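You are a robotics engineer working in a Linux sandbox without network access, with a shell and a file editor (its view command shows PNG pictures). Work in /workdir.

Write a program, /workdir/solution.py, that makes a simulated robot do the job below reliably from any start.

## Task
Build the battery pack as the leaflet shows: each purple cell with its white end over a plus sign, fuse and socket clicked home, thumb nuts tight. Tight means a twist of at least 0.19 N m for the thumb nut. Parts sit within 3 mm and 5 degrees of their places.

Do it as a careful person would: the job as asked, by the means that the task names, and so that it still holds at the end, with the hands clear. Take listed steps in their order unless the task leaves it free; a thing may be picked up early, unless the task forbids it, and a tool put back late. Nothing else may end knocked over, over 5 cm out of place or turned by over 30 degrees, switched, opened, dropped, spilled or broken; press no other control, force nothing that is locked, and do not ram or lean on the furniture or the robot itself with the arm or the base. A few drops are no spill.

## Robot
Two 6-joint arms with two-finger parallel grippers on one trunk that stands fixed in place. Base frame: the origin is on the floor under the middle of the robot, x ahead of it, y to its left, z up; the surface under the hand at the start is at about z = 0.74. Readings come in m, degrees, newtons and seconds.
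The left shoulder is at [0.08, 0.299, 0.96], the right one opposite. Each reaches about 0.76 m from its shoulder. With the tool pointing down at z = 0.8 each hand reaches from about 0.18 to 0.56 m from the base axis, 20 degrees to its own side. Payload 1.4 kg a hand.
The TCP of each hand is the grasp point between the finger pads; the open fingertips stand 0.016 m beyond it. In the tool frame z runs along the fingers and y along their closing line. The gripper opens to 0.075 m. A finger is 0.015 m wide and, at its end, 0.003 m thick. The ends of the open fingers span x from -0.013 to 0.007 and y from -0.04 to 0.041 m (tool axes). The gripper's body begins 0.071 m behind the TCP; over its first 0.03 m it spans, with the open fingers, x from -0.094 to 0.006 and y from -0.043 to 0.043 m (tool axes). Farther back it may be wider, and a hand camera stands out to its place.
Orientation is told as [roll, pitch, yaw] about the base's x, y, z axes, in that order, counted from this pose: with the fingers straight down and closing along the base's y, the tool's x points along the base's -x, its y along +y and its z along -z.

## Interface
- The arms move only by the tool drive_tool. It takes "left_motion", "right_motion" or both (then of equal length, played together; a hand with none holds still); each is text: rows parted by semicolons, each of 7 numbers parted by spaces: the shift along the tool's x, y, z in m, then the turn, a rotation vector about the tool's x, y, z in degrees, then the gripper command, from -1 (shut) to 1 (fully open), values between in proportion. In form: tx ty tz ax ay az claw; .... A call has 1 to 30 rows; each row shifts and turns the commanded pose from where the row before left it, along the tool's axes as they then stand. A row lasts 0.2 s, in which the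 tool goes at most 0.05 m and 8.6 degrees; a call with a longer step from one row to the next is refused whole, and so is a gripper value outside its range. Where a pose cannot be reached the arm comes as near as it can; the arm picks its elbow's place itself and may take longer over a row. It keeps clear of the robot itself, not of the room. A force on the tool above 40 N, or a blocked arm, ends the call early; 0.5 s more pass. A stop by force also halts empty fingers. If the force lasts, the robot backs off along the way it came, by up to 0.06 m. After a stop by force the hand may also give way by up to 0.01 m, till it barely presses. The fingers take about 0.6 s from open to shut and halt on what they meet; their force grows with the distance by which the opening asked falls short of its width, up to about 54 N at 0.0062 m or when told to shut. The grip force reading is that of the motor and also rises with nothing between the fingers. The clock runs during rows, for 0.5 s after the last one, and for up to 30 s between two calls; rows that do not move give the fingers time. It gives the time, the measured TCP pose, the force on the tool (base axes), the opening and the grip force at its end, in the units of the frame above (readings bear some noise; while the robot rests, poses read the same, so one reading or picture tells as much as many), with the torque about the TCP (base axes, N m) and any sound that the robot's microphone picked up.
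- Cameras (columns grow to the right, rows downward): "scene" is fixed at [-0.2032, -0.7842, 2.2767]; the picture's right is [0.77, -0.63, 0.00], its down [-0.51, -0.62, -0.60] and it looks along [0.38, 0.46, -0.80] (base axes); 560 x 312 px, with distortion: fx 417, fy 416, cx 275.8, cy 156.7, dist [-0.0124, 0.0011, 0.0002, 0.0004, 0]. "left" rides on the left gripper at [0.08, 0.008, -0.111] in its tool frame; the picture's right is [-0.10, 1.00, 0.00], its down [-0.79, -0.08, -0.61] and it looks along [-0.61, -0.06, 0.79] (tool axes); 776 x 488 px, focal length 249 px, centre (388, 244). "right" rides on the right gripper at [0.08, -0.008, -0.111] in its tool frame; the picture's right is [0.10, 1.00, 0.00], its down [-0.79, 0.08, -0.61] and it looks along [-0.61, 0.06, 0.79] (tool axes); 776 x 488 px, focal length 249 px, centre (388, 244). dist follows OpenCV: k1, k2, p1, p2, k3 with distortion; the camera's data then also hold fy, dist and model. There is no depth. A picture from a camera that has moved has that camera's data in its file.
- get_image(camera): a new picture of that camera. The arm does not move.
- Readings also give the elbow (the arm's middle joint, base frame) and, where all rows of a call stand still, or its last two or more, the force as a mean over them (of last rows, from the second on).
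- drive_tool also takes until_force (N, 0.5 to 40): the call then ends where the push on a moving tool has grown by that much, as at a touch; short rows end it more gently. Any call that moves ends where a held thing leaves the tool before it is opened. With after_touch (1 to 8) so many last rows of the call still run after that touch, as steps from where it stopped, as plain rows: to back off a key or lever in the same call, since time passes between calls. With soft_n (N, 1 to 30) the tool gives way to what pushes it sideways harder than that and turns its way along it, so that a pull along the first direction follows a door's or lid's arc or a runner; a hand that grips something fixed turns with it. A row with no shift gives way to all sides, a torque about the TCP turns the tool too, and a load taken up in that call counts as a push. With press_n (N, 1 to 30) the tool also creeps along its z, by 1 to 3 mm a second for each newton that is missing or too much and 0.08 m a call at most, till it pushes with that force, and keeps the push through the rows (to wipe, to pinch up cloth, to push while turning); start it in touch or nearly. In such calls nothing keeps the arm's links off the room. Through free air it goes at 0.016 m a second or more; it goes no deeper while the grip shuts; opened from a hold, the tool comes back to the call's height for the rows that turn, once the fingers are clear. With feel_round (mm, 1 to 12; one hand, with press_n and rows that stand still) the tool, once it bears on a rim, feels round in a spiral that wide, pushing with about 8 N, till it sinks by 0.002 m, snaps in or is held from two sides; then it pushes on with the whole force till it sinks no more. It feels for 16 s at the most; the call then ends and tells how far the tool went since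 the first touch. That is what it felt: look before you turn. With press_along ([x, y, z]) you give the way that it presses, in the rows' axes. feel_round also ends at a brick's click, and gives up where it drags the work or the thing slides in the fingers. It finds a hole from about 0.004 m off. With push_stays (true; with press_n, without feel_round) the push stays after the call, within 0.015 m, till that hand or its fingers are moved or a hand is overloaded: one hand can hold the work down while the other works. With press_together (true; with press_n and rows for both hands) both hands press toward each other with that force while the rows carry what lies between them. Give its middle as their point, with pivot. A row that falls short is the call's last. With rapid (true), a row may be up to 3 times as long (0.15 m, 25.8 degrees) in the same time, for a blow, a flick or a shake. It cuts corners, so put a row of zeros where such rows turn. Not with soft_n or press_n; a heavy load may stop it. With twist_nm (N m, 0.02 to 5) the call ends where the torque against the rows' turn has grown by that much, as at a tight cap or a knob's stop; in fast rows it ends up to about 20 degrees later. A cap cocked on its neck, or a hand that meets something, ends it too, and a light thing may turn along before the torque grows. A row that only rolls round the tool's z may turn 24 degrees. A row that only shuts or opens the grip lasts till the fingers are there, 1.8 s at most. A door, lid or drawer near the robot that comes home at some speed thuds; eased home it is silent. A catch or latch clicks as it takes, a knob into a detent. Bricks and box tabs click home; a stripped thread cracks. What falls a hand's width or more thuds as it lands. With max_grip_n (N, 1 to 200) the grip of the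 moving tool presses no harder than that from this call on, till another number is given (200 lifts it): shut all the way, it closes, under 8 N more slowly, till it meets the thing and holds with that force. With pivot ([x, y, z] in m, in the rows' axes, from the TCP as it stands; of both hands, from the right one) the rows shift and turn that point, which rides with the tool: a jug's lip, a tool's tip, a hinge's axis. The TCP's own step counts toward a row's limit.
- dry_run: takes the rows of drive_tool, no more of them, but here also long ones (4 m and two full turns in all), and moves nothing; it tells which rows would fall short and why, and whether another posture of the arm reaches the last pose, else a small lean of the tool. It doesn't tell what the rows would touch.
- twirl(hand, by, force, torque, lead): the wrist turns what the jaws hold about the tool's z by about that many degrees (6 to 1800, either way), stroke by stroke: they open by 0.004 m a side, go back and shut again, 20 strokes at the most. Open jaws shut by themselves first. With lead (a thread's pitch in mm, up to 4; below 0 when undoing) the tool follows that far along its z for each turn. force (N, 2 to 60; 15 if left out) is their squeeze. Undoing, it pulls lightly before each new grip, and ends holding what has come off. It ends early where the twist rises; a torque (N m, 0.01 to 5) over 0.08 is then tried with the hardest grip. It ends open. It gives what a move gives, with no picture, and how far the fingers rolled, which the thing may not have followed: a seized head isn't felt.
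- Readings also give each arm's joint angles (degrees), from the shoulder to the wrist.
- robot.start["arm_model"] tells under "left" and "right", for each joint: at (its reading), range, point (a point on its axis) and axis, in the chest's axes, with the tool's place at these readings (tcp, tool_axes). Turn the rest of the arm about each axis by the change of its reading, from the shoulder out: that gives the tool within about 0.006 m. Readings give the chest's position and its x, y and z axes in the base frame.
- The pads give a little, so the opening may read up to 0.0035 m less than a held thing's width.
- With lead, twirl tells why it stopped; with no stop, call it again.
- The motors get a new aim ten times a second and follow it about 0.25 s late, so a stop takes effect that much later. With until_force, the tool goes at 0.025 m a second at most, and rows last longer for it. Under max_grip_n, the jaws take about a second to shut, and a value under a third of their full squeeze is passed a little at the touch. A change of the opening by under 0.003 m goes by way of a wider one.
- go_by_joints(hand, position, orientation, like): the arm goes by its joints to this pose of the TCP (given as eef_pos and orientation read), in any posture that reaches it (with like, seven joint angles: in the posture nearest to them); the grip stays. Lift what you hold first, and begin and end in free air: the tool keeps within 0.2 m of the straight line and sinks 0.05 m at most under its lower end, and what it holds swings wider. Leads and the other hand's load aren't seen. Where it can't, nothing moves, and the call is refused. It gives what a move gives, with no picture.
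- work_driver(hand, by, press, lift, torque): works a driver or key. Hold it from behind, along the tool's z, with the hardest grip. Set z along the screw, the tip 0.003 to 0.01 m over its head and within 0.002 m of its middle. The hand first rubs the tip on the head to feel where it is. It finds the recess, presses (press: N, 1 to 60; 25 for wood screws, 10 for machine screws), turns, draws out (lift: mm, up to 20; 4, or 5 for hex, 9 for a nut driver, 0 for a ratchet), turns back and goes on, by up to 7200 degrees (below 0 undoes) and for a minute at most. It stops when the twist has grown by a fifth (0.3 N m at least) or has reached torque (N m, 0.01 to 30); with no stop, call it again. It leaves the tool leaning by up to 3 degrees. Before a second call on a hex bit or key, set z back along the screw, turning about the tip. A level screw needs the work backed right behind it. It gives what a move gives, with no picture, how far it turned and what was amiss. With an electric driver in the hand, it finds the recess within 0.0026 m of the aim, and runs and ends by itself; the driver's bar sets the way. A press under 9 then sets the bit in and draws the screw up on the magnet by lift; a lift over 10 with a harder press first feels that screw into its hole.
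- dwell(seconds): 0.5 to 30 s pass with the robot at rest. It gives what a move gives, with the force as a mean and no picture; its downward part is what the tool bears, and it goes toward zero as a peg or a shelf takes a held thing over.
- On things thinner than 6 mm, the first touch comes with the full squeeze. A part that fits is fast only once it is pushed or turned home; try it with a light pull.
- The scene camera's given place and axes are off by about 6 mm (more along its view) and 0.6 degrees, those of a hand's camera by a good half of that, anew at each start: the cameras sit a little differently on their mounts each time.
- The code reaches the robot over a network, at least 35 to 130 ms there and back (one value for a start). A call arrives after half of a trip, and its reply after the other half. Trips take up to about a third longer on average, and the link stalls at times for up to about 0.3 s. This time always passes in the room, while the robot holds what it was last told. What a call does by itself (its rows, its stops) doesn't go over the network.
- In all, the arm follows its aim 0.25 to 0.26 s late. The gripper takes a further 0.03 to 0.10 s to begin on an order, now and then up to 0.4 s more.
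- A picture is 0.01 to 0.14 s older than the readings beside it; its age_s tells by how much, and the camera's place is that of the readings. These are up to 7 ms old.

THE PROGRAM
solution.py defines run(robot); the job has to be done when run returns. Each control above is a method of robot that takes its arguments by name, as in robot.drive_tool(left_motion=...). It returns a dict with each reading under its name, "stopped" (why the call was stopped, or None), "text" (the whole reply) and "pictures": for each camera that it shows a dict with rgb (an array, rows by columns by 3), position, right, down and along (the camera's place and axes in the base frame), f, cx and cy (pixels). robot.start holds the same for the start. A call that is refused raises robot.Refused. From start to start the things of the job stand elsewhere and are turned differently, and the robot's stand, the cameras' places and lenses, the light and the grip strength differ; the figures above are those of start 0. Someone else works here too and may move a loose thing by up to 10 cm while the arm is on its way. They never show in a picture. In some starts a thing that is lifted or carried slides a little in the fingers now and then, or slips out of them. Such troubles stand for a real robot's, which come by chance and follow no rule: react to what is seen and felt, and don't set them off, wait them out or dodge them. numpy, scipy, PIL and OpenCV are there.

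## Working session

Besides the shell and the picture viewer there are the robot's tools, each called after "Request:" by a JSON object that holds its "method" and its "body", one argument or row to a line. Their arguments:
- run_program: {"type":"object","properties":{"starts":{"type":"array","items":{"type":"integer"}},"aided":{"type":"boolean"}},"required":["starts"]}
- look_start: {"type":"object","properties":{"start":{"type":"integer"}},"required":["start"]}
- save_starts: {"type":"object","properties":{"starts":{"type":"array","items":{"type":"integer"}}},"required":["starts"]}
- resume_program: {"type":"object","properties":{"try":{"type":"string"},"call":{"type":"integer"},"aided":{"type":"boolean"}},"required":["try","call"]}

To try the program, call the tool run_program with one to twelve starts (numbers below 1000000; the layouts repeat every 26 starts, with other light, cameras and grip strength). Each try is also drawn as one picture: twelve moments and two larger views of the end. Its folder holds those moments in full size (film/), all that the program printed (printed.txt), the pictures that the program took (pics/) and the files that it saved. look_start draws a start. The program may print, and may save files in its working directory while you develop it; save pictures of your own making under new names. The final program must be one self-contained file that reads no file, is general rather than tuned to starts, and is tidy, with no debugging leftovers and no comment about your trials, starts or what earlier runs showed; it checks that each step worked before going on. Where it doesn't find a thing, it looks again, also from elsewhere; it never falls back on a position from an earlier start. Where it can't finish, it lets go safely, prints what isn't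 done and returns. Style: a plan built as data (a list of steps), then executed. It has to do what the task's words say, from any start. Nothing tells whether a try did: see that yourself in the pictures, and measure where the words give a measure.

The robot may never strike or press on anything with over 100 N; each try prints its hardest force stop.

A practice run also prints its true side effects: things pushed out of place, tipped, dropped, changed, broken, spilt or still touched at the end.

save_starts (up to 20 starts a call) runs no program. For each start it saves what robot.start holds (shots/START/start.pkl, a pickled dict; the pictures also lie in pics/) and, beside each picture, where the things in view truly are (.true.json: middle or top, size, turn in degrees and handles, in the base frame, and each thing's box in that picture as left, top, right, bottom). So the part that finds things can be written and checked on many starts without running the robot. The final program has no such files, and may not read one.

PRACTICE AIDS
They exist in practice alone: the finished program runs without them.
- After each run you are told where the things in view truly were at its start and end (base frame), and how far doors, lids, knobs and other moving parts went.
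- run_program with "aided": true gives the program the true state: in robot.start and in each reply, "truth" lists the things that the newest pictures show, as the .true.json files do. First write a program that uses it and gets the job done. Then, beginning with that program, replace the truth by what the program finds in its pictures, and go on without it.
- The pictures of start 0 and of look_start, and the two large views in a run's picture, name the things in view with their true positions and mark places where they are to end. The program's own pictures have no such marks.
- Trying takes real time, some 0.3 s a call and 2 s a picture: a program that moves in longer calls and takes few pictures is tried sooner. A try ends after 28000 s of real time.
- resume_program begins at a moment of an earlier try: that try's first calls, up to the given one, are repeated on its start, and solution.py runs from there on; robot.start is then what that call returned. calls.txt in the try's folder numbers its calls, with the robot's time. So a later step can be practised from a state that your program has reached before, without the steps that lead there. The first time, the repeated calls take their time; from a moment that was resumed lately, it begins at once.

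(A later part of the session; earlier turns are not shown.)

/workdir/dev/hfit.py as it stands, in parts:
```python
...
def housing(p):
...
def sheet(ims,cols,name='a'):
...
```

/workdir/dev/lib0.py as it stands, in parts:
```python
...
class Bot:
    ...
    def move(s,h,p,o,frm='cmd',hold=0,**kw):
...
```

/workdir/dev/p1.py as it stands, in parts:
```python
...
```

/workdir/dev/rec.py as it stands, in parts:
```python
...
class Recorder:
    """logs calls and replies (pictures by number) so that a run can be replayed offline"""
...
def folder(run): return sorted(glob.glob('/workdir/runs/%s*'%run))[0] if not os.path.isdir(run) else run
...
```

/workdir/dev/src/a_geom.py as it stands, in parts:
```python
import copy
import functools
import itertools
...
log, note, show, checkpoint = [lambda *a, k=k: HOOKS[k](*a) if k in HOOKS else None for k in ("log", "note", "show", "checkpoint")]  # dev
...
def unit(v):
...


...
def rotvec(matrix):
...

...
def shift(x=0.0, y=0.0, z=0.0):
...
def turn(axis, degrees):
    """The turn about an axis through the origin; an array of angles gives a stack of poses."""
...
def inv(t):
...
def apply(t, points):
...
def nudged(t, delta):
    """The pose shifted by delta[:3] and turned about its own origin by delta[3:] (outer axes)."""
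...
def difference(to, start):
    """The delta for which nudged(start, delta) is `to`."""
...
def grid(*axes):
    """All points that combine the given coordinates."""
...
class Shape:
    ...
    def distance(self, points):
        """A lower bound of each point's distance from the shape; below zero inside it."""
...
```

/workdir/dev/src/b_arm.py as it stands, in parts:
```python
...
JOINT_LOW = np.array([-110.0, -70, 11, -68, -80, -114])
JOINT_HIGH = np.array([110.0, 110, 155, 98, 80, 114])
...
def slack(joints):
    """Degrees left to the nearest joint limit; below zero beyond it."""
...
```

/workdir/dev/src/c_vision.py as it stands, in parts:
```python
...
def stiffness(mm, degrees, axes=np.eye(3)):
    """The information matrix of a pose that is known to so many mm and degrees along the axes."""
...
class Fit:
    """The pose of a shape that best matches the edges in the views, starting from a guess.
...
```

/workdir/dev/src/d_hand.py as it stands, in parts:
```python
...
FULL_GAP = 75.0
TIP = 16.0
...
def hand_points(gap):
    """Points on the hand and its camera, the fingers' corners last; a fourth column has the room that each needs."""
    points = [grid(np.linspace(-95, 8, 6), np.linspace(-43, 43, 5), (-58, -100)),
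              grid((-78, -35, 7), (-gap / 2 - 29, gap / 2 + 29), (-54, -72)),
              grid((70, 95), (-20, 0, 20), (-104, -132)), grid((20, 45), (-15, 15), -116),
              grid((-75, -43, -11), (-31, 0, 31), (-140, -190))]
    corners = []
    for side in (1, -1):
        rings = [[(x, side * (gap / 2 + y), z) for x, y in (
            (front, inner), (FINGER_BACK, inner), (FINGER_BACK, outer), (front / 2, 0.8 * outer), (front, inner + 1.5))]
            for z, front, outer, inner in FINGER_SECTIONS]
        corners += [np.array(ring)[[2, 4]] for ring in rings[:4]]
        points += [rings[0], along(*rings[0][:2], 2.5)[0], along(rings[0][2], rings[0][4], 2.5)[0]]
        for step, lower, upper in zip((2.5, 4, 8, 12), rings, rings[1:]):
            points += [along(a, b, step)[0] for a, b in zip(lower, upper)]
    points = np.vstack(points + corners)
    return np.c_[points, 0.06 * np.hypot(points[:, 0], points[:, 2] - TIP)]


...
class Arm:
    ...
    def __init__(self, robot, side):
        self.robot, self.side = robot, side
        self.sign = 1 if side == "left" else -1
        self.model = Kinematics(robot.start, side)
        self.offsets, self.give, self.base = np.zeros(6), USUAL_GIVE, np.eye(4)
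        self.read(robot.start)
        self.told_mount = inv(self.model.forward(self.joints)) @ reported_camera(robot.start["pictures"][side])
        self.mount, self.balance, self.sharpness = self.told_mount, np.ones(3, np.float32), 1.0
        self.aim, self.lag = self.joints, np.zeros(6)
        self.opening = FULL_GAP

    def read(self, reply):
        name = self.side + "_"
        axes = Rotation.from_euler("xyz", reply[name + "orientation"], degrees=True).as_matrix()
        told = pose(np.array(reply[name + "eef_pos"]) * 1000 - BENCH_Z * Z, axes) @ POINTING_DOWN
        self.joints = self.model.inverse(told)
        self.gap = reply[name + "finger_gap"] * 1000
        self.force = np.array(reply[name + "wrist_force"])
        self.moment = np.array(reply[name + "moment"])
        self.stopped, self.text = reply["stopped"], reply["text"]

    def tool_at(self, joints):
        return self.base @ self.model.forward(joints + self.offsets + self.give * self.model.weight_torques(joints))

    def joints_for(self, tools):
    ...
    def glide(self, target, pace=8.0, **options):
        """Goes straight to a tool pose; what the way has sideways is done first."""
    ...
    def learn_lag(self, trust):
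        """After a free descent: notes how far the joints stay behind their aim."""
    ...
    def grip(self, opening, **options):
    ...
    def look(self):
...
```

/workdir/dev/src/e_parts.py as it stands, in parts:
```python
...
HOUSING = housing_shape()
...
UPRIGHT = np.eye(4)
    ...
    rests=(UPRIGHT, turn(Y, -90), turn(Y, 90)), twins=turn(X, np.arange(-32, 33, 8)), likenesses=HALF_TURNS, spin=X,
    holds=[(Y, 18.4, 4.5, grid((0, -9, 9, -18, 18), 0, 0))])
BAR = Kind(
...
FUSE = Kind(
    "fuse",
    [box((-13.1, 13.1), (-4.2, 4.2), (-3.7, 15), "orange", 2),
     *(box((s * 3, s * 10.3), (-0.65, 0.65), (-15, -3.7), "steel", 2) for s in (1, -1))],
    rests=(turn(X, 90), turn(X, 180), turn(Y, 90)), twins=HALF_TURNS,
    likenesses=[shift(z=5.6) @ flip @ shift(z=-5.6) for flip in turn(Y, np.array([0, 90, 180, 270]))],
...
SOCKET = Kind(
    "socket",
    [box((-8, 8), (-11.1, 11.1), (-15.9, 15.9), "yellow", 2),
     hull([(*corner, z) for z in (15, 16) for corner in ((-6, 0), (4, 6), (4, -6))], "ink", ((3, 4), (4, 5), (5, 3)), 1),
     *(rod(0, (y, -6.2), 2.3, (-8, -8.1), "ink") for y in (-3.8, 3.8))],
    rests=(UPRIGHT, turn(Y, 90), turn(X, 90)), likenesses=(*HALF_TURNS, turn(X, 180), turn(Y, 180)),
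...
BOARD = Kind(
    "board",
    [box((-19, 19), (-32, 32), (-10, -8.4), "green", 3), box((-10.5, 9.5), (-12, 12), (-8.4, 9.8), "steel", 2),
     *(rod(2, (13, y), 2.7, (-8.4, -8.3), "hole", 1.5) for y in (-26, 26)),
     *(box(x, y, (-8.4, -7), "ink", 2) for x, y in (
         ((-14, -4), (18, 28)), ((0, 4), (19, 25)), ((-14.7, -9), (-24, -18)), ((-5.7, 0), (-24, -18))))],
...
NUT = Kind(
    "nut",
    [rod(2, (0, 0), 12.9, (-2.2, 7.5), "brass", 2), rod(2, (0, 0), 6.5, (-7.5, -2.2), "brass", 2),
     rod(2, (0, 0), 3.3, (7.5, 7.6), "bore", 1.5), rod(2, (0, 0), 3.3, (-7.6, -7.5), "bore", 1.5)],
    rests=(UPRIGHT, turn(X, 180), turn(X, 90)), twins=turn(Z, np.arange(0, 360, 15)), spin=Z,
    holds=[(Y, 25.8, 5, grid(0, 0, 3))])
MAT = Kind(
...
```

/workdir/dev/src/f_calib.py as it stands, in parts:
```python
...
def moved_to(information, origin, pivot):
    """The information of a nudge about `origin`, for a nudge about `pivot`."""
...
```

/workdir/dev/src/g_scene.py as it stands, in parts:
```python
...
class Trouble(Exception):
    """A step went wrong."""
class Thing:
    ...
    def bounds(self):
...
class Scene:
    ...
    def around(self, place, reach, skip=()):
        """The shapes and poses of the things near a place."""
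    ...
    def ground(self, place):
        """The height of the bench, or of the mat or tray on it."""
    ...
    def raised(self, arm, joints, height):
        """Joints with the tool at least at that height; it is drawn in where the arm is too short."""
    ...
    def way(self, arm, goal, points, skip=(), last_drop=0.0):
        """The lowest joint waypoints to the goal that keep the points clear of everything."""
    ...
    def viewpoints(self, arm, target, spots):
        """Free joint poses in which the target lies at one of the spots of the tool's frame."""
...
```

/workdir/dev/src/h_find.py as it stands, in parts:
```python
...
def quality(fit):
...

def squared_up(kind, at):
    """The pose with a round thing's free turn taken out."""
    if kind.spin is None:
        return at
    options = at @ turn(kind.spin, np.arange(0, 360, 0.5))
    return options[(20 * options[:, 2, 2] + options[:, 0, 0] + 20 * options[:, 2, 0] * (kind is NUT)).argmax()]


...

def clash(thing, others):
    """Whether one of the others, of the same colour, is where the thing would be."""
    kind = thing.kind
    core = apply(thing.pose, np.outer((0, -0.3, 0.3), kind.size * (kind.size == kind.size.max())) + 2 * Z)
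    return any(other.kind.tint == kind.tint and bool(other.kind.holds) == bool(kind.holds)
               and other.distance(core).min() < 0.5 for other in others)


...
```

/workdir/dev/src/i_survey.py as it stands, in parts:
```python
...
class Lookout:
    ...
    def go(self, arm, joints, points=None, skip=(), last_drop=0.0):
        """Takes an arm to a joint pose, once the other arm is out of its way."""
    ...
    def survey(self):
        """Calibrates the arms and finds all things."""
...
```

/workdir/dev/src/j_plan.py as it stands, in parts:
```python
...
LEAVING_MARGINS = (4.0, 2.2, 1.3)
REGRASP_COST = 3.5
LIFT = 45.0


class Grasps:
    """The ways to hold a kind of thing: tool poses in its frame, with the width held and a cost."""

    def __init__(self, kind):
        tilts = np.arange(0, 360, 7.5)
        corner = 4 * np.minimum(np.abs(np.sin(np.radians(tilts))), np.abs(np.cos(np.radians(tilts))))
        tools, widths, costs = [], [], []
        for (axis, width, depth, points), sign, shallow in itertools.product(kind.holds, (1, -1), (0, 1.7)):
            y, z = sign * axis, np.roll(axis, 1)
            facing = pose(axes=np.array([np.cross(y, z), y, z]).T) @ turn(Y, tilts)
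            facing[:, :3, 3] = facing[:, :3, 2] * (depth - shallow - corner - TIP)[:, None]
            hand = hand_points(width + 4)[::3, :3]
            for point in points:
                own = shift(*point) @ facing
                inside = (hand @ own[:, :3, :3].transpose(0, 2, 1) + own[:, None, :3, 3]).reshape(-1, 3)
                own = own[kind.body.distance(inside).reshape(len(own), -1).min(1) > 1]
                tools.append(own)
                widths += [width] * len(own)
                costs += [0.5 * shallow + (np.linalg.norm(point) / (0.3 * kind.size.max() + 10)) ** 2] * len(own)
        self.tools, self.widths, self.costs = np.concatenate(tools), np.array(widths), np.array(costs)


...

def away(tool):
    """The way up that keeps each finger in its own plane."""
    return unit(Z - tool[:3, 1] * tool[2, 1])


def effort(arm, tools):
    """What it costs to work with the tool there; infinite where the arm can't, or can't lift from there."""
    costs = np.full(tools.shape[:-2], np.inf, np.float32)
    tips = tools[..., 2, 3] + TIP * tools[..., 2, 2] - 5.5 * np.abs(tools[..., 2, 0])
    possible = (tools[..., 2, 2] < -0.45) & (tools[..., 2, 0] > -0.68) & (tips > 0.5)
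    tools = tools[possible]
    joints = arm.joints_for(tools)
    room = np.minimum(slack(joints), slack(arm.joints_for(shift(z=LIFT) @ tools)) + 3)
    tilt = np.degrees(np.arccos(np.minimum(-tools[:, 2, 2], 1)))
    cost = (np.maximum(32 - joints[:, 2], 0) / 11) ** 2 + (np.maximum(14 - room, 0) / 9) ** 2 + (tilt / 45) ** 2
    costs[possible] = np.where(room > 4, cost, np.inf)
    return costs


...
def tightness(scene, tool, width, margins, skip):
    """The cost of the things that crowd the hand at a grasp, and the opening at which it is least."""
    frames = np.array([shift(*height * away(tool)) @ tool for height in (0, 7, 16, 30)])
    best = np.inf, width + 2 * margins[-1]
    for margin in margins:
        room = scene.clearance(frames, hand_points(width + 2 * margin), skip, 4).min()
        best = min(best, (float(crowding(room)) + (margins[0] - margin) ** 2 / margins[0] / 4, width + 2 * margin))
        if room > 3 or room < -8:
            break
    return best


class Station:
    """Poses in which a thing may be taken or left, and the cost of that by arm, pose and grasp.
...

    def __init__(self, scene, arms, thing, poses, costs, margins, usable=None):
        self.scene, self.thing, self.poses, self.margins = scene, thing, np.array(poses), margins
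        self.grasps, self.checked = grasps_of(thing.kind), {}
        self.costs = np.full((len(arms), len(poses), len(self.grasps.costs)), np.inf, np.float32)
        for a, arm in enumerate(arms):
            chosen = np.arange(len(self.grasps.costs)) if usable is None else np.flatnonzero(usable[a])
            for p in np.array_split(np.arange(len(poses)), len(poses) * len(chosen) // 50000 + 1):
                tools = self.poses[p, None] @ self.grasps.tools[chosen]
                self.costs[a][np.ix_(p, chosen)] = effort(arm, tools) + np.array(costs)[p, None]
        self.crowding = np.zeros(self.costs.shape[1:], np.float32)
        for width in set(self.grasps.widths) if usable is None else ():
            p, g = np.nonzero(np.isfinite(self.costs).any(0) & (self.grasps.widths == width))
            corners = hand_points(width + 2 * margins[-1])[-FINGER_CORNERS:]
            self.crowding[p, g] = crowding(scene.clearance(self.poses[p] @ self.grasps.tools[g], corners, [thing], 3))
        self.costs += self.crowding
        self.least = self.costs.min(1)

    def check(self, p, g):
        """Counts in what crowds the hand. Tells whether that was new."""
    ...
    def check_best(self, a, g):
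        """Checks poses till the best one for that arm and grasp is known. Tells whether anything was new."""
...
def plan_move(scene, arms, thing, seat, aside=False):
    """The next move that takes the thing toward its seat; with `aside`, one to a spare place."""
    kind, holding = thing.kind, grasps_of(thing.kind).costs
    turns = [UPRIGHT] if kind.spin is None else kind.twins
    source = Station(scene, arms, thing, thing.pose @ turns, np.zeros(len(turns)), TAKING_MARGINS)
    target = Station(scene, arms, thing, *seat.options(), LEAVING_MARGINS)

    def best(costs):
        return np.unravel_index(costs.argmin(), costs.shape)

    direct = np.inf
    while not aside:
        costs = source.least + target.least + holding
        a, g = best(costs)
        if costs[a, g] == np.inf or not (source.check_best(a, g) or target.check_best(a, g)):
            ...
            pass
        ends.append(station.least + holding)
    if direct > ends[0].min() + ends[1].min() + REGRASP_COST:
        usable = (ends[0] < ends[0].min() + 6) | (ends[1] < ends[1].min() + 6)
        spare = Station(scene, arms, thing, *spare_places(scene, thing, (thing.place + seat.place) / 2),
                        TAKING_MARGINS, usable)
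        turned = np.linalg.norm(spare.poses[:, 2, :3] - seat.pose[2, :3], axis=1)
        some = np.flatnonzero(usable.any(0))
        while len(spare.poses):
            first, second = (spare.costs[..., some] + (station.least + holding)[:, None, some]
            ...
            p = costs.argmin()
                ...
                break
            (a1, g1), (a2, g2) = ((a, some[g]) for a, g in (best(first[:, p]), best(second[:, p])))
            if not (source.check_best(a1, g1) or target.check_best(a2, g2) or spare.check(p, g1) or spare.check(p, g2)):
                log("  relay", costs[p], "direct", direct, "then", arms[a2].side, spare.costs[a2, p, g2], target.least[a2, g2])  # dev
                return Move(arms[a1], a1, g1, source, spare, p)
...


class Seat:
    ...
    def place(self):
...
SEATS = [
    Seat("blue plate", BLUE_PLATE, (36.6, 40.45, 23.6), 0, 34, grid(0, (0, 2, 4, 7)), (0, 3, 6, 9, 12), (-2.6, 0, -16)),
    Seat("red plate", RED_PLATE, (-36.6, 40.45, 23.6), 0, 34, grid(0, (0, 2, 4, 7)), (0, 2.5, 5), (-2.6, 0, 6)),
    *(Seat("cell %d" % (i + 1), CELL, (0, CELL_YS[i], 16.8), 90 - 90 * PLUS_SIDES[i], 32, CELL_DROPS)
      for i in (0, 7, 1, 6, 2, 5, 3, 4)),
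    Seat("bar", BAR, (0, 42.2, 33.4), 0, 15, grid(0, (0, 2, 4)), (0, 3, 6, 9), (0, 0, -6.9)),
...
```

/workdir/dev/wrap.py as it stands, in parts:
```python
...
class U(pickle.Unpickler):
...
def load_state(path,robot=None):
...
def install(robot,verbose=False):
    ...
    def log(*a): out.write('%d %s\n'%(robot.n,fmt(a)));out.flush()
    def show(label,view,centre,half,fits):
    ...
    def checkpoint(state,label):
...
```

```bash
cd /workdir/dev; python - <<'E'
p='/workdir/dev/src/j_plan.py';s=open(p).read()
s=s.replace('''    tips = tools[..., 2, 3] + TIP * tools[..., 2, 2] - 5.5 * np.abs(tools[..., 2, 0])
    possible = (tools[..., 2, 2] < -0.45) & (tools[..., 2, 0] > -0.68) & (tips > 0.5)
''','''    lowest = (tools[..., 2, :3] @ HAND_OUTPOSTS.T).min(-1) + tools[..., 2, 3]
    possible = (tools[..., 2, 2] < -0.45) & (lowest > 0.5)
''').replace("LIFT = 45.0\n","LIFT = 45.0\nHAND_OUTPOSTS = np.vstack([grid((-5.5, 5.5), 0, TIP), grid(-98, (-45, 45), -54), grid(99, (-20, 20), -100)])\n")
s=s.replace("tilts = np.arange(0, 360, 7.5)","tilts = np.arange(0, 360, 5 if kind.size.max() < 40 else 7.5)")
s=s.replace("slack(arm.joints_for(shift(z=LIFT) @ tools)) + 3)","slack(arm.joints_for(shift(z=LIFT) @ tools)) + 4)").replace("np.where(room > 4, cost","np.where(room > 2.5, cost")
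s=s.replace('''    turns = [UPRIGHT] if kind.spin is None else kind.twins
    source = Station(scene, arms, thing, thing.pose @ turns,''','''    turns = [UPRIGHT] if kind.spin is None else kind.twins
    sunk = max(scene.ground(thing.place) - apply(thing.pose, kind.body.corners)[:, 2].min(), 0)
    thing.pose = shift(z=min(sunk, 3)) @ thing.pose
    source = Station(scene, arms, thing, thing.pose @ turns,''')
s=s.replace("while len(spare.poses):","while len(spare.poses) and np.isfinite(source.least.min()):")
s=s.replace('''            if not (source.check_best(a1, g1) or target.check_best(a2, g2) or spare.check(p, g1) or spare.check(p, g2)):
''','''            onward = np.isfinite(second[a2, p].min())
            if not (source.check_best(a1, g1) or spare.check(p, g1)
                    or onward and (target.check_best(a2, g2) or spare.check(p, g2))):
''')
open(p,'w').write(s)
p='/workdir/dev/src/d_hand.py';s=open(p).read()
s=s.replace("0.06 * np.hypot(points","0.04 * np.hypot(points");open(p,'w').write(s)
p='/workdir/dev/src/e_parts.py';s=open(p).read()
s=s.replace("grid((0, -9, 9, -18, 18), 0, 0)","grid((0, -9, 9, -18, 18, -26, 26), 0, 0)").replace("holds=[(Y, 25.8, 5, grid(0, 0, 3))]","holds=[(Y, 25.8, 5, grid(0, 0, (3, 5))), (Y, 24, 5, grid((-4.5, 4.5), 0, (3, 6)))]").replace("twins=turn(Z, np.arange(0, 360, 15))","twins=turn(Z, np.arange(0, 360, 10))")
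open(p,'w').write(s)
E
export OMP_NUM_THREADS=1 OPENBLAS_NUM_THREADS=1; (timeout 550 python p1.py 017_start4 > /tmp/o1 2>&1 & timeout 550 python p1.py 017_start7 > /tmp/o2 2>&1; wait; grep -A2 -E '^(cell 1|fuse|socket|nut 4)' /tmp/o1 /tmp/o2 -h | cut -c1-170);python p3.py 017_start4 "cell 1" s 8
```

```text
cell 1 [665. -69.   8.]no grasp takes the cell to its place
cell 8 [387. 123.  12.]  relay 8.8 direct inf then right 0.1 4.1
  move left spare w 18.4 open 32.4 costs 0.1 0.1 joints [-29.  37.  91.  41.  -4. -30.] checks 2 2 [470. -10.   9.]
--
fuse [ 614. -598.    2.]  relay 11.5 direct inf then right 1.0 2.7
  move right spare w 26.2 open 40.2 costs 1.0 1.3 joints [-24.  73.  31.  42.  26.  35.] checks 3 177 [ 385. -420.    4.]
  move right direct w 26.2 open 40.2 costs 0.6 2.7 joints [  4.  37. 119.  19.  34. -97.] checks 2 2 
--
socket [ 591. -454.   22.]no grasp takes the socket to its place
board [ 365. -489.    9.]  move right direct w 24 open 38.0 costs 0.1 0.1 joints [-34.  31. 105.  32. -12. -39.] checks 2 1 
lid [ 418. -138.   18.]  move right direct w 14.2 open 28.2 costs 0.1 0.2 joints [ 38.  46.  78.  61.  13. -66.] checks 2 2 
--
nut 4 [ 754. -515.    6.]no grasp takes the nut to its place
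--
cell 1 [375.  98.  12.]  move right direct w 18.4 open 32.4 costs 0.6 3.7 joints [51. 68. 32. 72.  5. 51.] checks 28 152 
cell 8 [295. 101.  12.]  move right direct w 18.4 open 32.4 costs 1.8 4.0 joints [  69.   49.   73.   53.    6. -111.] checks 18 198 
cell 2 [377. 140.  13.]  move left direct w 18.4 open 32.4 costs 0.2 3.0 joints [-26.  31. 104.  32.  -6. -26.] checks 6 78 
--
fuse [ 460. -495.   11.]  relay 8.9 direct inf then right 0.8 2.7
  move right spare w 26.2 open 40.2 costs 0.0 0.7 joints [-31.  58.  55.  66.  -3.  52.] checks 44 1810 [ 340. -385.    4.]
  move right direct w 26.2 open 40.2 costs 0.6 2.7 joints [-45.  39. 111.  38. -34.  69.] checks 2 2 
--
socket [ 596. -624.   16.]no grasp takes the socket to its place
board [ 561. -537.   11.]  move right direct w 20 open 34.0 costs 0.3 0.2 joints [-22.  68.  35.  56.  14.  29.] checks 1 2 
lid [ 324. -117.   18.]  move right direct w 14.2 open 28.2 costs 0.0 0.0 joints [ 42.  32.  99.  46.  -1. -49.] checks 1 1 
--
nut 4 [ 416. -564.   13.]  move right direct w 25.8 open 39.8 costs 0.0 2.2 joints [-31.  56.  58.  65.  -1. -60.] checks 1 2 
[[-0.73, -0.69, 0.01, 664.98], [0.69, -0.73, -0.01, -68.75], [0.01, -0.0, 1.0, 8.35]]
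 kin ok 258 corner ok 9
  arm 1 w 18.4 z [ 0.5  0.2 -0.8] x -0.21 kin 0.6 tight inf ground -3.6 at [  6. -14.  16.]
  arm 1 w 18.4 z [ 0.5  0.  -0.8] x 0.34 kin 0.6 tight inf blue plate -3.8 at [-48.  16. -31.]
  arm 1 w 18.4 z [ 0.5  0.1 -0.9] x 0.22 kin 0.6 tight inf blue plate -4.8 at [-27.  26. -36.]
  arm 1 w 18.4 z [ 0.6 -0.1 -0.8] x -0.45 kin 0.7 tight inf blue plate -4.5 at [  6. -32. -40.]
  arm 1 w 18.4 z [ 0.7 -0.  -0.7] x -0.41 kin 0.9 tight inf ground -3.7 at [  6. -14.  16.]
  arm 1 w 18.4 z [ 0.7 -0.2 -0.7] x -0.55 kin 0.9 tight inf housing -7.6 at [  95.  -20. -104.]
  arm 1 w 18.4 z [ 0.4  0.2 -0.9] x 0.11 kin 0.8 tight inf blue plate -2.5 at [-43.  14. -26.]
  arm 1 w 18.4 z [ 0.7 -0.3 -0.7] x -0.64 kin 1.2 tight inf housing -9.7 at [  95.    0. -104.]
```

```bash
cd /workdir/dev; python - <<'E'
p='/workdir/dev/src/e_parts.py';s=open(p).read()
s=s.replace("holds=[(Y, 18.4, 4.5, grid((0, -9, 9, -18, 18, -26, 26), 0, 0))])","holds=[(Y, 18.4, 4.5, grid((0, -9, 9, -18, 18, -26, 26), 0, 0)), (X, 65.3, 4, grid(0, 0, 0))])")
open(p,'w').write(s)
p='/workdir/dev/src/h_find.py';s=open(p).read()
a=s.index('def squared_up');b=s.index('def clash')
s=s[:a]+'''def tipped_by(kind, at, rest):
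    """The turn, as a rotation vector, that would bring the thing to lie in that way."""
    ups = (at @ kind.twins)[:, :3, :3] @ rest[2, :3]
    up = ups[ups[:, 2].argmax()]
    return unit(np.cross(up, Z) + 1e-9 * X) * np.arccos(np.clip(up[2], -1, 1))


def squared_up(kind, at):
    """The pose with a round thing's free turn taken out, and made level if it nearly is."""
    if kind.spin is not None:
        options = at @ turn(kind.spin, np.arange(0, 360, 0.5))
        at = options[(20 * options[:, 2, 2] + options[:, 0, 0] + 20 * options[:, 2, 0] * (kind is NUT)).argmax()]
    tip = min((tipped_by(kind, at, rest) for rest in kind.rests), key=np.linalg.norm)
    return nudged(at, np.r_[0, 0, 0, tip]) if np.linalg.norm(tip) * kind.size.max() < 2.2 else at


def locate(scene, thing, views, mm=8.0, degrees=8.0, doubt=True, rise=4.0):
    """The best fit of a thing near its pose. In doubt, it may also be tipped, or turned so that it looks alike.

    The fit's score also asks that the thing rests on something, and favours its usual way of lying."""
    kind = thing.kind
    others = scene.around(thing.place, 40 + kind.size.max() / 2, [thing])
    lean = degrees if kind.holds else 0.3
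    prior = stiffness(np.array([mm, mm, rise if kind.holds else 1.5]), np.array([lean, lean, degrees]))

    def attempt(at):
        fit = Fit(views, kind.shape, at, prior, others, (4.5, 3, 1.5), 160 if len(views) > 2 else 300, 1.6 * mm)
        skin = apply(fit.pose, kind.skin[:, :3])
        gap = min([skin[:, 2].min()] + [other.distance(skin).min() for other in scene.things if other is not thing])
        fit.score = quality(fit) / (1 + (max(gap - 3, -4 - skin[:, 2].min(), 0) / 8) ** 2)
        fit.score *= 1 if np.linalg.norm(tipped_by(kind, fit.pose, kind.rests[0])) < 1 else 0.9
        return fit

    best = attempt(thing.pose)
    if doubt and best.score > 0.15:
        fits = [best] + [attempt(best.pose @ other) for other in kind.likenesses[1:]]
        note("    alike", kind.name, np.round([fit.score for fit in fits], 2).tolist())  # dev
        best = max(fits, key=lambda fit: fit.score)
        if 0.3 < best.score < 0.6 and kind.size.max() < 100:
            tipped = [attempt(nudged(best.pose, np.r_[0, 0, 2, 0.3 * axis])) for axis in (X, -X, Y, -Y)]
            best = max([best] + tipped, key=lambda fit: fit.score)
    best.pose = squared_up(kind, best.pose)
    return best


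'''+s[b:]
open(p,'w').write(s)
p='/workdir/dev/src/j_plan.py';s=open(p).read()
s=s.replace("margins, usable=None):\n        self.scene, self.thing, self.poses, self.margins = scene, thing, np.array(poses), margins\n        self.grasps, self.checked = grasps_of(thing.kind), {}","margins, usable=None, grasps=None):\n        self.scene, self.thing, self.poses, self.margins = scene, thing, np.array(poses), margins\n        self.grasps, self.checked = grasps or grasps_of(thing.kind), {}")
a=s.index('class Grasps:');b=s.index('def away(')
s=s[:a]+'''Grasps = collections.namedtuple("Grasps", "tools widths costs")


@functools.lru_cache(maxsize=None)
def grasps_of(kind):
    """The ways to hold a kind of thing: tool poses in its frame, each with the width held and a cost."""
    tilts = np.arange(0, 360, 5 if kind.size.max() < 40 else 7.5)
    corner = 4 * np.minimum(np.abs(np.sin(np.radians(tilts))), np.abs(np.cos(np.radians(tilts))))
    tools, widths, costs = [], [], []
    for (axis, width, depth, points), sign, shallow in itertools.product(kind.holds, (1, -1), (0, 1.7)):
        y, z = sign * axis, np.roll(axis, 1)
        facing = pose(axes=np.array([np.cross(y, z), y, z]).T) @ turn(Y, tilts)
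        facing[:, :3, 3] = facing[:, :3, 2] * (depth - shallow - corner - TIP)[:, None]
        hand = hand_points(width + 4)[::3, :3]
        for point in points:
            own = shift(*point) @ facing
            inside = (hand @ own[:, :3, :3].transpose(0, 2, 1) + own[:, None, :3, 3]).reshape(-1, 3)
            own = own[kind.body.distance(inside).reshape(len(own), -1).min(1) > 1]
            off_middle = np.linalg.norm(point) / (0.3 * kind.size.max() + 10)
            tools.append(own)
            widths += [width] * len(own)
            costs += [0.5 * shallow + off_middle ** 2 + 1.5 * (width > 50)] * len(own)
    return Grasps(np.concatenate(tools), np.array(widths), np.array(costs))


'''+s[b:]
s=s.replace("    for margin in margins:\n","    for margin in np.minimum(margins, (FULL_GAP - width) / 2):\n")
open(p,'w').write(s)
p='/workdir/dev/src/a_geom.py';s=open(p).read()
s=s.replace("import copy\n","import collections\nimport copy\n");open(p,'w').write(s)
p='/workdir/dev/src/d_hand.py';s=open(p).read()
s=s.replace('''        self.stopped, self.text = reply["stopped"], reply["text"]
''','''        self.stopped, self.text = reply["stopped"], reply["text"]
        if self.stopped or "sound" in self.text or "heard" in self.text or "microphone" in self.text or "click" in self.text: log("    TEXT", self.stopped, "|", [l for l in self.text.split("\\n") if not l.startswith(("left_", "right_", "chest", "clock"))])  # dev
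''')
open(p,'w').write(s)
E
cat > src/k_handle.py <<'E'
from j_plan import *  # dev

# ---------------------------------------------------------------- taking and leaving things

CLOSE_SPOTS = ((60, 0, 10), (50, 0, 50), (30, 0, 100), (0, 0, 170))
HOVER = 30.0
RUN_UP = 16.0
GUARD_N = 22.0


def spread(a, b, points):
    """How far the points get apart at most, in two poses: along the bench, and in height."""
    apart = apply(a, points) - apply(b, points)
    return np.hypot(apart[:, 0], apart[:, 1]).max(), np.abs(apart[:, 2]).max()


class Load:
    """A thing in a hand. `grasp` is the tool's pose in the thing's frame."""

    def __init__(self, arm, thing, grasp, width):
        self.arm, self.thing, self.grasp, self.width = arm, thing, grasp, width

    @property
    def pose(self):
        return self.arm.tool @ inv(self.grasp)

    @property
    def corners(self):
        """The corners of the thing's bounding box, in the tool's frame."""
        return apply(inv(self.grasp), grid(*self.thing.kind.body.bounds.T))

    @property
    def points(self):
        skin = apply(inv(self.grasp), self.thing.kind.skin[:, :3])
        return np.vstack([np.c_[skin, np.zeros(len(skin))], hand_points(self.width)])

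    def check(self):
        if not self.width - 6 < self.arm.gap < self.width + 2.5 or self.arm.gap < 0.8:
            raise Trouble("the %s is not in the fingers" % self.thing.kind.name)

    def measure(self, view, others):
        """Updates the grasp from a picture. The thing can slide and turn only between the pads."""
        tool, shape = view.camera @ inv(self.arm.mount), self.thing.kind.shape
        tip = shift(z=TIP - 4)

        def attempt(degrees, slide):
            at = tool @ tip @ turn(Y, degrees) @ inv(tip) @ inv(self.grasp)
            prior = stiffness(np.array([2.5, 0.3, 1.5]) + [slide / 3, 0, slide / 3], np.array([0.7, 5, 0.7]), tool[:3, :3])
            prior = moved_to(prior, (tool @ tip)[:3, 3], at[:3, 3])
            fit = Fit([view], shape, at, prior, others, (6, 3.5, 2, 1.5), 400, slide)
            fit.score = np.sqrt(fit.share * fit.agreement) - 0.04 * (slide > 0)
            return fit

        best = attempt(0, 0)
        if best.score < 0.75 * self.arm.sharpness:
            best = max([best] + [attempt(degrees, 12) for degrees in (0, -12, 12, -28, 28)], key=lambda fit: fit.score)
        log("    held", best.score, best.count, difference(inv(tool) @ best.pose, inv(self.grasp)) * [1, 1, 1, 57, 57, 57], "gap", self.arm.gap)  # dev
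        if best.score > 0.35:
            self.grasp = inv(best.pose) @ tool
        return best


class Handler(Lookout):
    def __init__(self, robot):
        super().__init__(robot)
        self.load = None

    # ------------------------------------------------------------ looking closely

    def close_views(self, place, count):
        """Pictures of a place from near by and from different sides, by the arm that is best placed."""
        offers = []
        for arm in self.arms:
            joints, cameras = self.scene.viewpoints(arm, place, CLOSE_SPOTS)
            if len(joints):
                ways = cameras[:, :3, 3] - place
                costs = np.log(np.linalg.norm(ways, axis=1)) + 2.5 * np.maximum(0.72 - unit(ways)[:, 2], 0)
                offers.append((np.sort(costs)[:25].mean() - 0.02 * np.log(len(costs)) - 0.05 * (arm is self.working),
                               arm, joints, unit(ways), costs))
        if not offers:
            raise Trouble("there is no view of the place")
        _, arm, joints, ways, costs = min(offers, key=lambda offer: offer[0])
        views, arm.opening = [], FULL_GAP
        for _ in range(count):
            i = (costs + np.abs(joints - arm.joints).max(1) / 500).argmin()
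            costs = costs + 0.8 * np.exp(-np.sum((ways - ways[i]) ** 2, 1) / 0.35)
            self.go(arm, joints[i])
            views.append(arm.look())
        return views

    def inspect(self, thing):
        """Looks closely at how a thing lies. Tells whether it is there."""
        long = thing.kind.size.max() > 100
        views = self.close_views(thing.place + 60 * long * Z, 3)
        fit = locate(self.scene, thing, views)
        log("  inspect", thing.kind.name, thing.score, "->", fit.score, difference(fit.pose, thing.pose) * [1, 1, 1, 57, 57, 57])  # dev
        [show("inspect %.2f" % fit.score, v, thing.place, 20 + 0.5 * thing.kind.size.max(), [(e, at)]) for v, e, at in zip(views, fit.edges, fit.own)]  # dev
        thing.score = fit.score
        if fit.score > 0.4:
            thing.pose = fit.pose
        return fit.score > 0.4

    def sight_housing(self, arm):
        """A picture, and the pose that takes the scene to where this arm, as it now stands, finds it."""
        view = arm.look()
        others = self.scene.around(self.housing.place, 180, [self.housing, self.load and self.load.thing])
        others += [(self.load.thing.kind.shape, self.load.pose)] if self.load else []
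        fits = []
        for x, y in ((0, 0), (4, 0), (-4, 0), (0, 5), (0, -5)):
            guess = shift(x, y) @ arm.error @ self.housing.pose
            prior = moved_to(stiffness(3, 0.8), arm.tool[:3, 3], guess[:3, 3])
            fits.append(Fit([view], HOUSING, guess, prior, others, (7, 4, 2.5, 1.5), 700))
            if fits[-1].share > 0.6 * arm.sharpness:
                break
        view.fit = max(fits, key=lambda fit: fit.share)
        if view.fit.support > 60:
            arm.error = view.fit.pose @ inv(self.housing.pose)
        log("    housing", view.fit.share, view.fit.count, len(fits), "err", difference(arm.error @ arm.tool, arm.tool) * [1, 1, 1, 57, 57, 57])  # dev
        return view

    def surroundings(self, arm, thing, place):
        """The shapes round a place, but for the thing's, where the arm finds them."""
        return [(shape, arm.error @ at) for shape, at in self.scene.around(place, 60 + thing.kind.size.max() / 2, [thing])]

    # ------------------------------------------------------------ moving with care

    def hover(self, arm, tool, points, skip=()):
        """Comes down to a tool pose from wherever the arm is."""
        joints = np.clip(arm.joints_for(tool), JOINT_LOW, JOINT_HIGH)
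        self.go(arm, self.scene.raised(arm, joints, tool[2, 3] + RUN_UP), points, skip)
        arm.error = np.eye(4)
        arm.glide(tool)
        arm.learn_lag(1.0)

    @staticmethod
    def settle(arm, tool, points, within, up=Z, tries=4):
        """Comes to a tool pose exactly. The joints stick, so each try comes down anew and mends the last one's miss."""
        for _ in range(tries):
            if not (arm.glide(shift(*RUN_UP * up) @ tool, 12) and arm.glide(tool, until_force=GUARD_N)):
                raise Trouble("the hand met something: %s" % arm.stopped)
            arm.learn_lag(0.8)
            sideways, height = spread(arm.tool, tool, points)
            log("    settle", sideways, height)  # dev
            if sideways < within and height < 2.5 * within:
                break

    def back_off(self, arm, height=HOVER):
        tool = arm.tool_at(arm.aim - arm.lag)
        arm.glide(shift(*height * away(tool)) @ tool)

    # ------------------------------------------------------------ taking

    def take(self, move):
        arm, thing, kind = move.arm, move.thing, move.thing.kind
        tool, arm.opening = thing.pose @ move.grasp, move.opening
        tips = grid((-5, 5), (-move.opening / 2, move.opening / 2), TIP)
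        self.hover(arm, shift(*HOVER * away(tool)) @ tool, hand_points(move.opening))
        view = arm.look()
        fit = locate(self.scene, thing, [view], 5, 4, False, 1.5)
        change = difference(fit.pose, thing.pose)
        log("    hover", fit.score, fit.count, change * [1, 1, 1, 57, 57, 57])  # dev
        show("hover %.2f" % fit.score, view, tool[:3, 3] + 12 * tool[:3, 2], 15 + 0.4 * kind.size.max(), [(fit.edges[0], fit.own[0])])  # dev
        if fit.score < 0.42 or np.linalg.norm(change[:3]) > 10:
            thing.score = 0.0
            raise Trouble("the %s is not where it was" % kind.name)
        tool = fit.pose @ move.grasp
        self.settle(arm, shift(*14 * away(tool)) @ tool, tips, 0.25 * (move.opening - move.width) / 2, away(tool), 2)
        arm.glide(tool, until_force=GUARD_N)
        log("    down", difference(arm.tool, tool) * [1, 1, 1, 57, 57, 57], arm.force)  # dev
        grasp = shift(*move.grasp[:3, [0, 2]] @ (inv(tool) @ arm.tool)[[0, 2], 3]) @ move.grasp
        arm.grip(0)
        log("    gap", arm.gap, "of", move.width)  # dev
        self.load, thing.score = Load(arm, thing, grasp, move.width), 0.0
        self.load.check()
        self.back_off(arm)
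        self.load.check()

    # ------------------------------------------------------------ leaving

    def choose_release(self, poses, costs):
        """The best of the poses to let the load go in, as it is now held; and how far to open there."""
        load = self.load
        station = Station(self.scene, [load.arm], load.thing, poses, costs, LEAVING_MARGINS,
                          grasps=Grasps(load.grasp[None], np.array([load.width]), np.zeros(1)))
        station.check_best(0, 0)
        if station.least[0, 0] == np.inf:
            raise Trouble("the %s can't be set down as it is held" % load.thing.kind.name)
        p = station.costs[0, :, 0].argmin()
        return station.poses[p], station.checked[p, 0]

    def let_go(self, opening):
        load, self.load = self.load, None
        load.thing.pose = inv(load.arm.error) @ load.pose
        load.arm.grip(opening)
        self.back_off(load.arm)

    def set_down(self, at):
        """Leaves the load at a spare place."""
        load, arm = self.load, self.load.arm
        self.hover(arm, shift(z=HOVER) @ at @ load.grasp, load.points, [load.thing])
        load.check()
        view = arm.look()
        fit = load.measure(view, self.surroundings(arm, load.thing, at[:3, 3]))
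        show("spare %.2f" % fit.score, view, load.pose[:3, 3], 20 + 0.5 * load.thing.kind.size.max(), [(fit.edges[0], fit.pose)])  # dev
        arm.glide(shift(z=0.5) @ at @ load.grasp, 6, until_force=GUARD_N)
        self.let_go(min(load.width + 8, FULL_GAP))
        load.thing.pose = squared_up(load.thing.kind, at)

    def measure_load(self, seat):
        """Looks at the load and the housing together. Gives the load's pose in the scene."""
        load, arm = self.load, self.load.arm
        load.check()
        view = self.sight_housing(arm)
        fit = load.measure(view, self.surroundings(arm, load.thing, seat.place))
        show("load %.2f h%.2f" % (fit.score, view.fit.share), view, apply(arm.tool, (0, 0, 20)), 35 + 0.25 * seat.kind.size.max(), [(fit.edges[0], fit.pose), (view.fit.edges[0], view.fit.pose)])  # dev
        return inv(arm.error) @ load.pose

    def line_up(self, seat):
        """Brings the load just over its seat. Gives the pose to let it go in, and how far to open there."""
        load, arm = self.load, self.load.arm

        def over(at):
            return shift(z=seat.place[2] + seat.entry + 5 - at[2, 3]) @ at

        release, opening = self.choose_release(*seat.options())
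        self.hover(arm, over(release) @ load.grasp, load.points, [load.thing])
        for attempt in range(4):
            now = self.measure_load(seat)
            poses, costs = seat.options()
            apart = np.linalg.norm(difference(poses, release) * [1, 1, 0, 30, 30, 30], axis=1)
            release, opening = self.choose_release(poses, costs + np.minimum(apart, 1) + apart / 10)
            miss = spread(now, over(release), grid(*seat.kind.body.bounds.T))
            log("  line-up", miss[0], miss[1], "release", difference(release, seat.pose)[:3], opening)  # dev
            if miss[0] < 0.7 + seat.kind.size.max() / 400 and miss[1] < 3 or attempt == 3:
                return release, opening
            self.settle(arm, arm.error @ over(release) @ load.grasp, load.corners, 0.5 + seat.kind.size.max() / 500)

    def insert(self, seat):
        """Lowers the load into its seat and lets it go."""
        load, arm = self.load, self.load.arm
        for attempt in range(3):
            release, opening = self.line_up(seat)
            tool = arm.error @ release @ load.grasp
            arm.glide(tool, 5, until_force=GUARD_N)
            log("    down", difference(arm.tool, tool) * [1, 1, 1, 57, 57, 57], arm.force)  # dev
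            now = self.measure_load(seat)
            log("  inserted", difference(now, release) * [1, 1, 1, 57, 57, 57])  # dev
            if spread(now, release, grid(*seat.kind.body.bounds.T))[1] < 3.5:
                return self.let_go(opening)
            arm.glide(shift(z=seat.entry + 8) @ tool)
        raise Trouble("the %s does not go in" % seat.name)

    def check_seat(self, arm, seat, thing):
        """Looks how a part lies in its seat. Gives its fit, and its miss in mm and degrees."""
        view = self.sight_housing(arm)
        options = seat.pose @ thing.kind.twins
        home = options[np.linalg.norm(rotvec(options @ inv(thing.pose)), axis=1).argmin()]
        others, fits = self.surroundings(arm, thing, seat.place), []
        for guess in (home, thing.pose):
            fits.append(Fit([view], thing.kind.shape, arm.error @ guess, stiffness(np.array([1, 1, 4]), 4), others,
                            (6, 3.5, 2, 1.5), 400))
        fit = max(fits, key=quality)
        thing.pose, thing.score = inv(arm.error) @ fit.pose, quality(fit)
        miss = difference(thing.pose, home) * [1, 1, 1, 57.3, 57.3, 57.3]
        log("  seat", thing.score, fit.count, miss)  # dev
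        show("seat %.2f" % thing.score, view, seat.place, 25 + 0.45 * seat.kind.size.max(), [(fit.edges[0], fit.pose)])  # dev
        return miss
E
sed -i 's/self.aim, self.lag = self.joints, np.zeros(6)/self.aim, self.lag, self.error = self.joints, np.zeros(6), np.eye(4)/' src/d_hand.py
cat > s2.py <<'E'
from wrap import *
from k_handle import *
import traceback
def begin(robot,cls):
    """fresh start, or the state of the checkpoint named in resume.json"""
    n=0;path=None
    if robot.start['clock']>1:
        R=json.load(open('/workdir/dev/resume.json'));c=[f for f in R if abs(R[f]-robot.start['clock'])<.06];path=c[-1];n=int(path.split('ck_')[1].split('_')[0])
    robot=Recorder(robot,n);install(robot)
    if not path: w=cls(robot);w.survey();w.done={};return w
    w=load_state(path,robot);w.__class__=cls
    for a in w.arms: a.robot=robot;a.read(robot.start)
    return w
def run(robot):
    w=begin(robot,Handler)
    try:
      for seat in SEATS[:14]+SEATS[14:15]:
        seat.housing=w.housing
        if seat.name in w.done: continue
        checkpoint(w,seat.name)
        th=min([t for t in w.scene.things if t.kind is seat.kind and t not in w.done.values()],key=lambda t:np.linalg.norm(t.place-seat.place))
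        for k in range(5):
            try:
                if th.score<.75 or th.kind in(SOCKET,FUSE,BOARD): w.inspect(th)
                m=plan_move(w.scene,w.arms,th,seat);w.take(m)
                if m.spare is not None: w.set_down(m.spare);th.score=.8;continue
                w.insert(seat);w.check_seat(m.arm,seat,th);break
            except Trouble as e:
                log('TROUBLE',e)
                if w.load: raise
        w.done[seat.name]=th
    except Exception: log(traceback.format_exc());print(traceback.format_exc()[-300:])
    checkpoint(w,'end')
E
cat > rs.py <<'E'
"""python rs.py RUN [label]: registers the checkpoints of a run for resuming"""
import sys,json,os,glob
from rec import folder
f='/workdir/dev/resume.json';R=json.load(open(f)) if os.path.exists(f) else {};d=folder(sys.argv[1]);T={int(l.split()[0]):float(l.split()[1]) for l in open(d+'/calls.txt') if l[0].isdigit()}
for p in sorted(glob.glob(d+'/ck_*.pkl'),key=lambda p:int(p.split('ck_')[1].split('_')[0])):
    n=int(p.split('ck_')[1].split('_')[0])
    if n in T and (len(sys.argv)<3 or any(a in p for a in sys.argv[2:])): R.pop(p,0);R[p]=T[n];print(os.path.basename(p)[3:-4],end=' ')
json.dump(R,open(f,'w'))
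E
cat > sh.py <<'E'
"""python sh.py RUN first last [cols] [size]: contact sheet of the overlays between two call numbers"""
import sys,glob,os,cv2,numpy as np
from rec import folder
from hfit import sheet
F=[f for f in sorted(glob.glob(folder(sys.argv[1])+'/dbg/*.jpg')) if int(sys.argv[2])<=int(os.path.basename(f)[:4])<=int(sys.argv[3])]
c=int(sys.argv[4]) if len(sys.argv)>4 else 4;s=int(sys.argv[5]) if len(sys.argv)>5 else 360
sheet([cv2.resize(cv2.imread(f)[...,::-1],(s,s),interpolation=cv2.INTER_AREA) for f in F],c);print(len(F))
E
printf "import sys; sys.path.insert(0,'/workdir/dev')\nfrom s2 import run\n" > ../solution.py; python -c "import s2"; python -c "
import pickle;R=pickle.load(open('/workdir/shots/0/start.pkl','rb'));print(list(R))"
```

```text
['stopped', 'text', 'clock', 'left_eef_pos', 'left_orientation', 'left_wrist_force', 'left_moment', 'left_finger_gap', 'left_finger_force', 'left_joint angles', 'left_elbow', 'right_eef_pos', 'right_orientation', 'right_wrist_force', 'right_moment', 'right_finger_gap', 'right_finger_force', 'right_joint angles', 'right_elbow', 'chest position', 'chest axes', 'pictures', 'arm_model']
```

Request:
{"method": "run_program", "body": {
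  "starts": [7,1]
}}

```text
start 7: the program ran to its end; ended at 763 s after 428 calls; force stops 0; side effects: none; picture: runs/018_start7/film.png
truly, at the start (base frame, m): battery cell middle [0.408, 0.227, 0.753], turned 89.0 degrees; battery cell middle [0.382, 0.186, 0.753], turned -92.0 degrees; battery cell middle [0.38, 0.144, 0.753], turned -92.0 degrees; battery cell middle [0.379, 0.102, 0.753], turned -92.0 degrees; battery cell middle [0.214, 0.241, 0.749], turned -167.0 degrees; battery cell middle [0.302, 0.188, 0.753], turned -92.0 degrees; battery cell middle [0.3, 0.146, 0.753], turned -92.0 degrees; battery cell middle [0.299, 0.104, 0.753], turned -92.0 degrees; contact plate middle [0.493, 0.174, 0.761], turned -100.0 degrees; contact plate middle [0.537, 0.167, 0.761], turned -100.0 degrees; control board middle [0.575, -0.526, 0.75], turned 125.0 degrees; hold-down bar middle [0.274, -0.416, 0.747], turned 81.0 degrees; pack lid middle [0.332, -0.112, 0.759], turned -90.0 degrees; fuse middle [0.475, -0.486, 0.75], turned 95.0 degrees; output socket middle [0.61, -0.609, 0.756], turned -57.0 degrees; thumb nut middle [0.44, -0.316, 0.748], turned 19.0 degrees
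truly, at the end (base frame, m): battery cell middle [0.408, 0.226, 0.753], turned 88.0 degrees; battery cell middle [0.469, -0.06, 0.759], turned 90.0 degrees; battery cell middle [0.467, -0.037, 0.759], turned -90.0 degrees; battery cell middle [0.468, -0.015, 0.759], turned -90.0 degrees; battery cell middle [0.214, 0.241, 0.749], turned -167.0 degrees; battery cell middle [0.302, 0.188, 0.753], turned -92.0 degrees; battery cell middle [0.468, -0.147, 0.759], turned 90.0 degrees; battery cell middle [0.468, -0.17, 0.759], turned 90.0 degrees; contact plate middle [0.432, -0.093, 0.766], turned -90.0 degrees; contact plate middle [0.505, -0.093, 0.766], turned -90.0 degrees; control board middle [0.575, -0.526, 0.75], turned 125.0 degrees; hold-down bar middle [0.274, -0.416, 0.747], turned 81.0 degrees; pack lid middle [0.332, -0.112, 0.759], turned -90.0 degrees; fuse middle [0.475, -0.486, 0.75], turned 95.0 degrees; output socket middle [0.61, -0.609, 0.756], turned -57.0 degrees; thumb nut middle [0.44, -0.316, 0.748], turned 19.0 degrees
           ~~~~~~^^^
  File "/workdir/dev/src/k_handle.py", line 174, in take
    self.load.check()
    ~~~~~~~~~~~~~~~^^
  File "/workdir/dev/src/k_handle.py", line 39, in check
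    raise Trouble("the %s is not in the fingers" % self.thing.kind.name)
g_scene.Trouble: the cell is not in the fingers

start 1: the program ran to its end; ended at 327 s after 166 calls; force stops 0; side effects: pack cell is still touched; picture: runs/018_start1/film.png
truly, at the start (base frame, m): battery cell middle [0.486, 0.325, 0.753], turned -86.0 degrees; battery cell middle [0.488, 0.283, 0.753], turned -86.0 degrees; battery cell middle [0.491, 0.241, 0.753], turned -86.0 degrees; battery cell middle [0.659, 0.018, 0.749], turned -45.0 degrees; battery cell middle [0.406, 0.32, 0.753], turned -86.0 degrees; battery cell middle [0.409, 0.278, 0.753], turned -86.0 degrees; battery cell middle [0.411, 0.236, 0.753], turned -86.0 degrees; battery cell middle [0.414, 0.195, 0.753], turned -86.0 degrees; contact plate middle [0.607, 0.261, 0.761], turned -107.0 degrees; contact plate middle [0.649, 0.248, 0.761], turned -107.0 degrees; control board middle [0.335, -0.286, 0.75], turned 3.0 degrees; hold-down bar middle [0.41, -0.318, 0.747], turned 90.0 degrees; pack lid middle [0.434, -0.039, 0.759], turned -87.0 degrees; fuse middle [0.572, -0.255, 0.752], turned -52.0 degrees; output socket middle [0.627, -0.406, 0.762], turned 65.0 degrees; thumb nut middle [0.48, -0.25, 0.748], turned -115.0 degrees
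truly, at the end (base frame, m): battery cell middle [0.486, 0.325, 0.753], turned -86.0 degrees; battery cell middle [0.488, 0.283, 0.753], turned -86.0 degrees; battery cell middle [0.491, 0.241, 0.753], turned -86.0 degrees; battery cell middle [0.659, 0.018, 0.749], turned -45.0 degrees; battery cell middle [0.411, 0.236, 0.753], turned -86.0 degrees; battery cell middle [0.567, -0.066, 0.793], turned 90.0 degrees; contact plate middle [0.607, 0.261, 0.761], turned -107.0 degrees; contact plate middle [0.649, 0.248, 0.761], turned -107.0 degrees; control board middle [0.335, -0.286, 0.75], turned 3.0 degrees; hold-down bar middle [0.41, -0.318, 0.747], turned 90.0 degrees; pack lid middle [0.434, -0.039, 0.759], turned -87.0 degrees; fuse middle [0.572, -0.255, 0.752], turned -52.0 degrees; output socket middle [0.627, -0.406, 0.762], turned 65.0 degrees; thumb nut middle [0.48, -0.25, 0.748], turned -115.0 degrees; thumb nut middle [0.575, -0.366, 0.753], turned -170.0 degrees; thumb nut middle [0.724, -0.503, 0.747], turned -56.0 degrees
                      ~~~~~~~~~~~~~~~~~~~^^^^^^^^^^^^^^^^^^^^^^^^^^^^^^^^^^^^^^^^^^^^^^^^^^
  File "/workdir/dev/src/k_handle.py", line 187, in choose_release
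    raise Trouble("the %s can't be set down as it is held" % load.thing.kind.name)
g_scene.Trouble: the cell can't be set down as it is held
```

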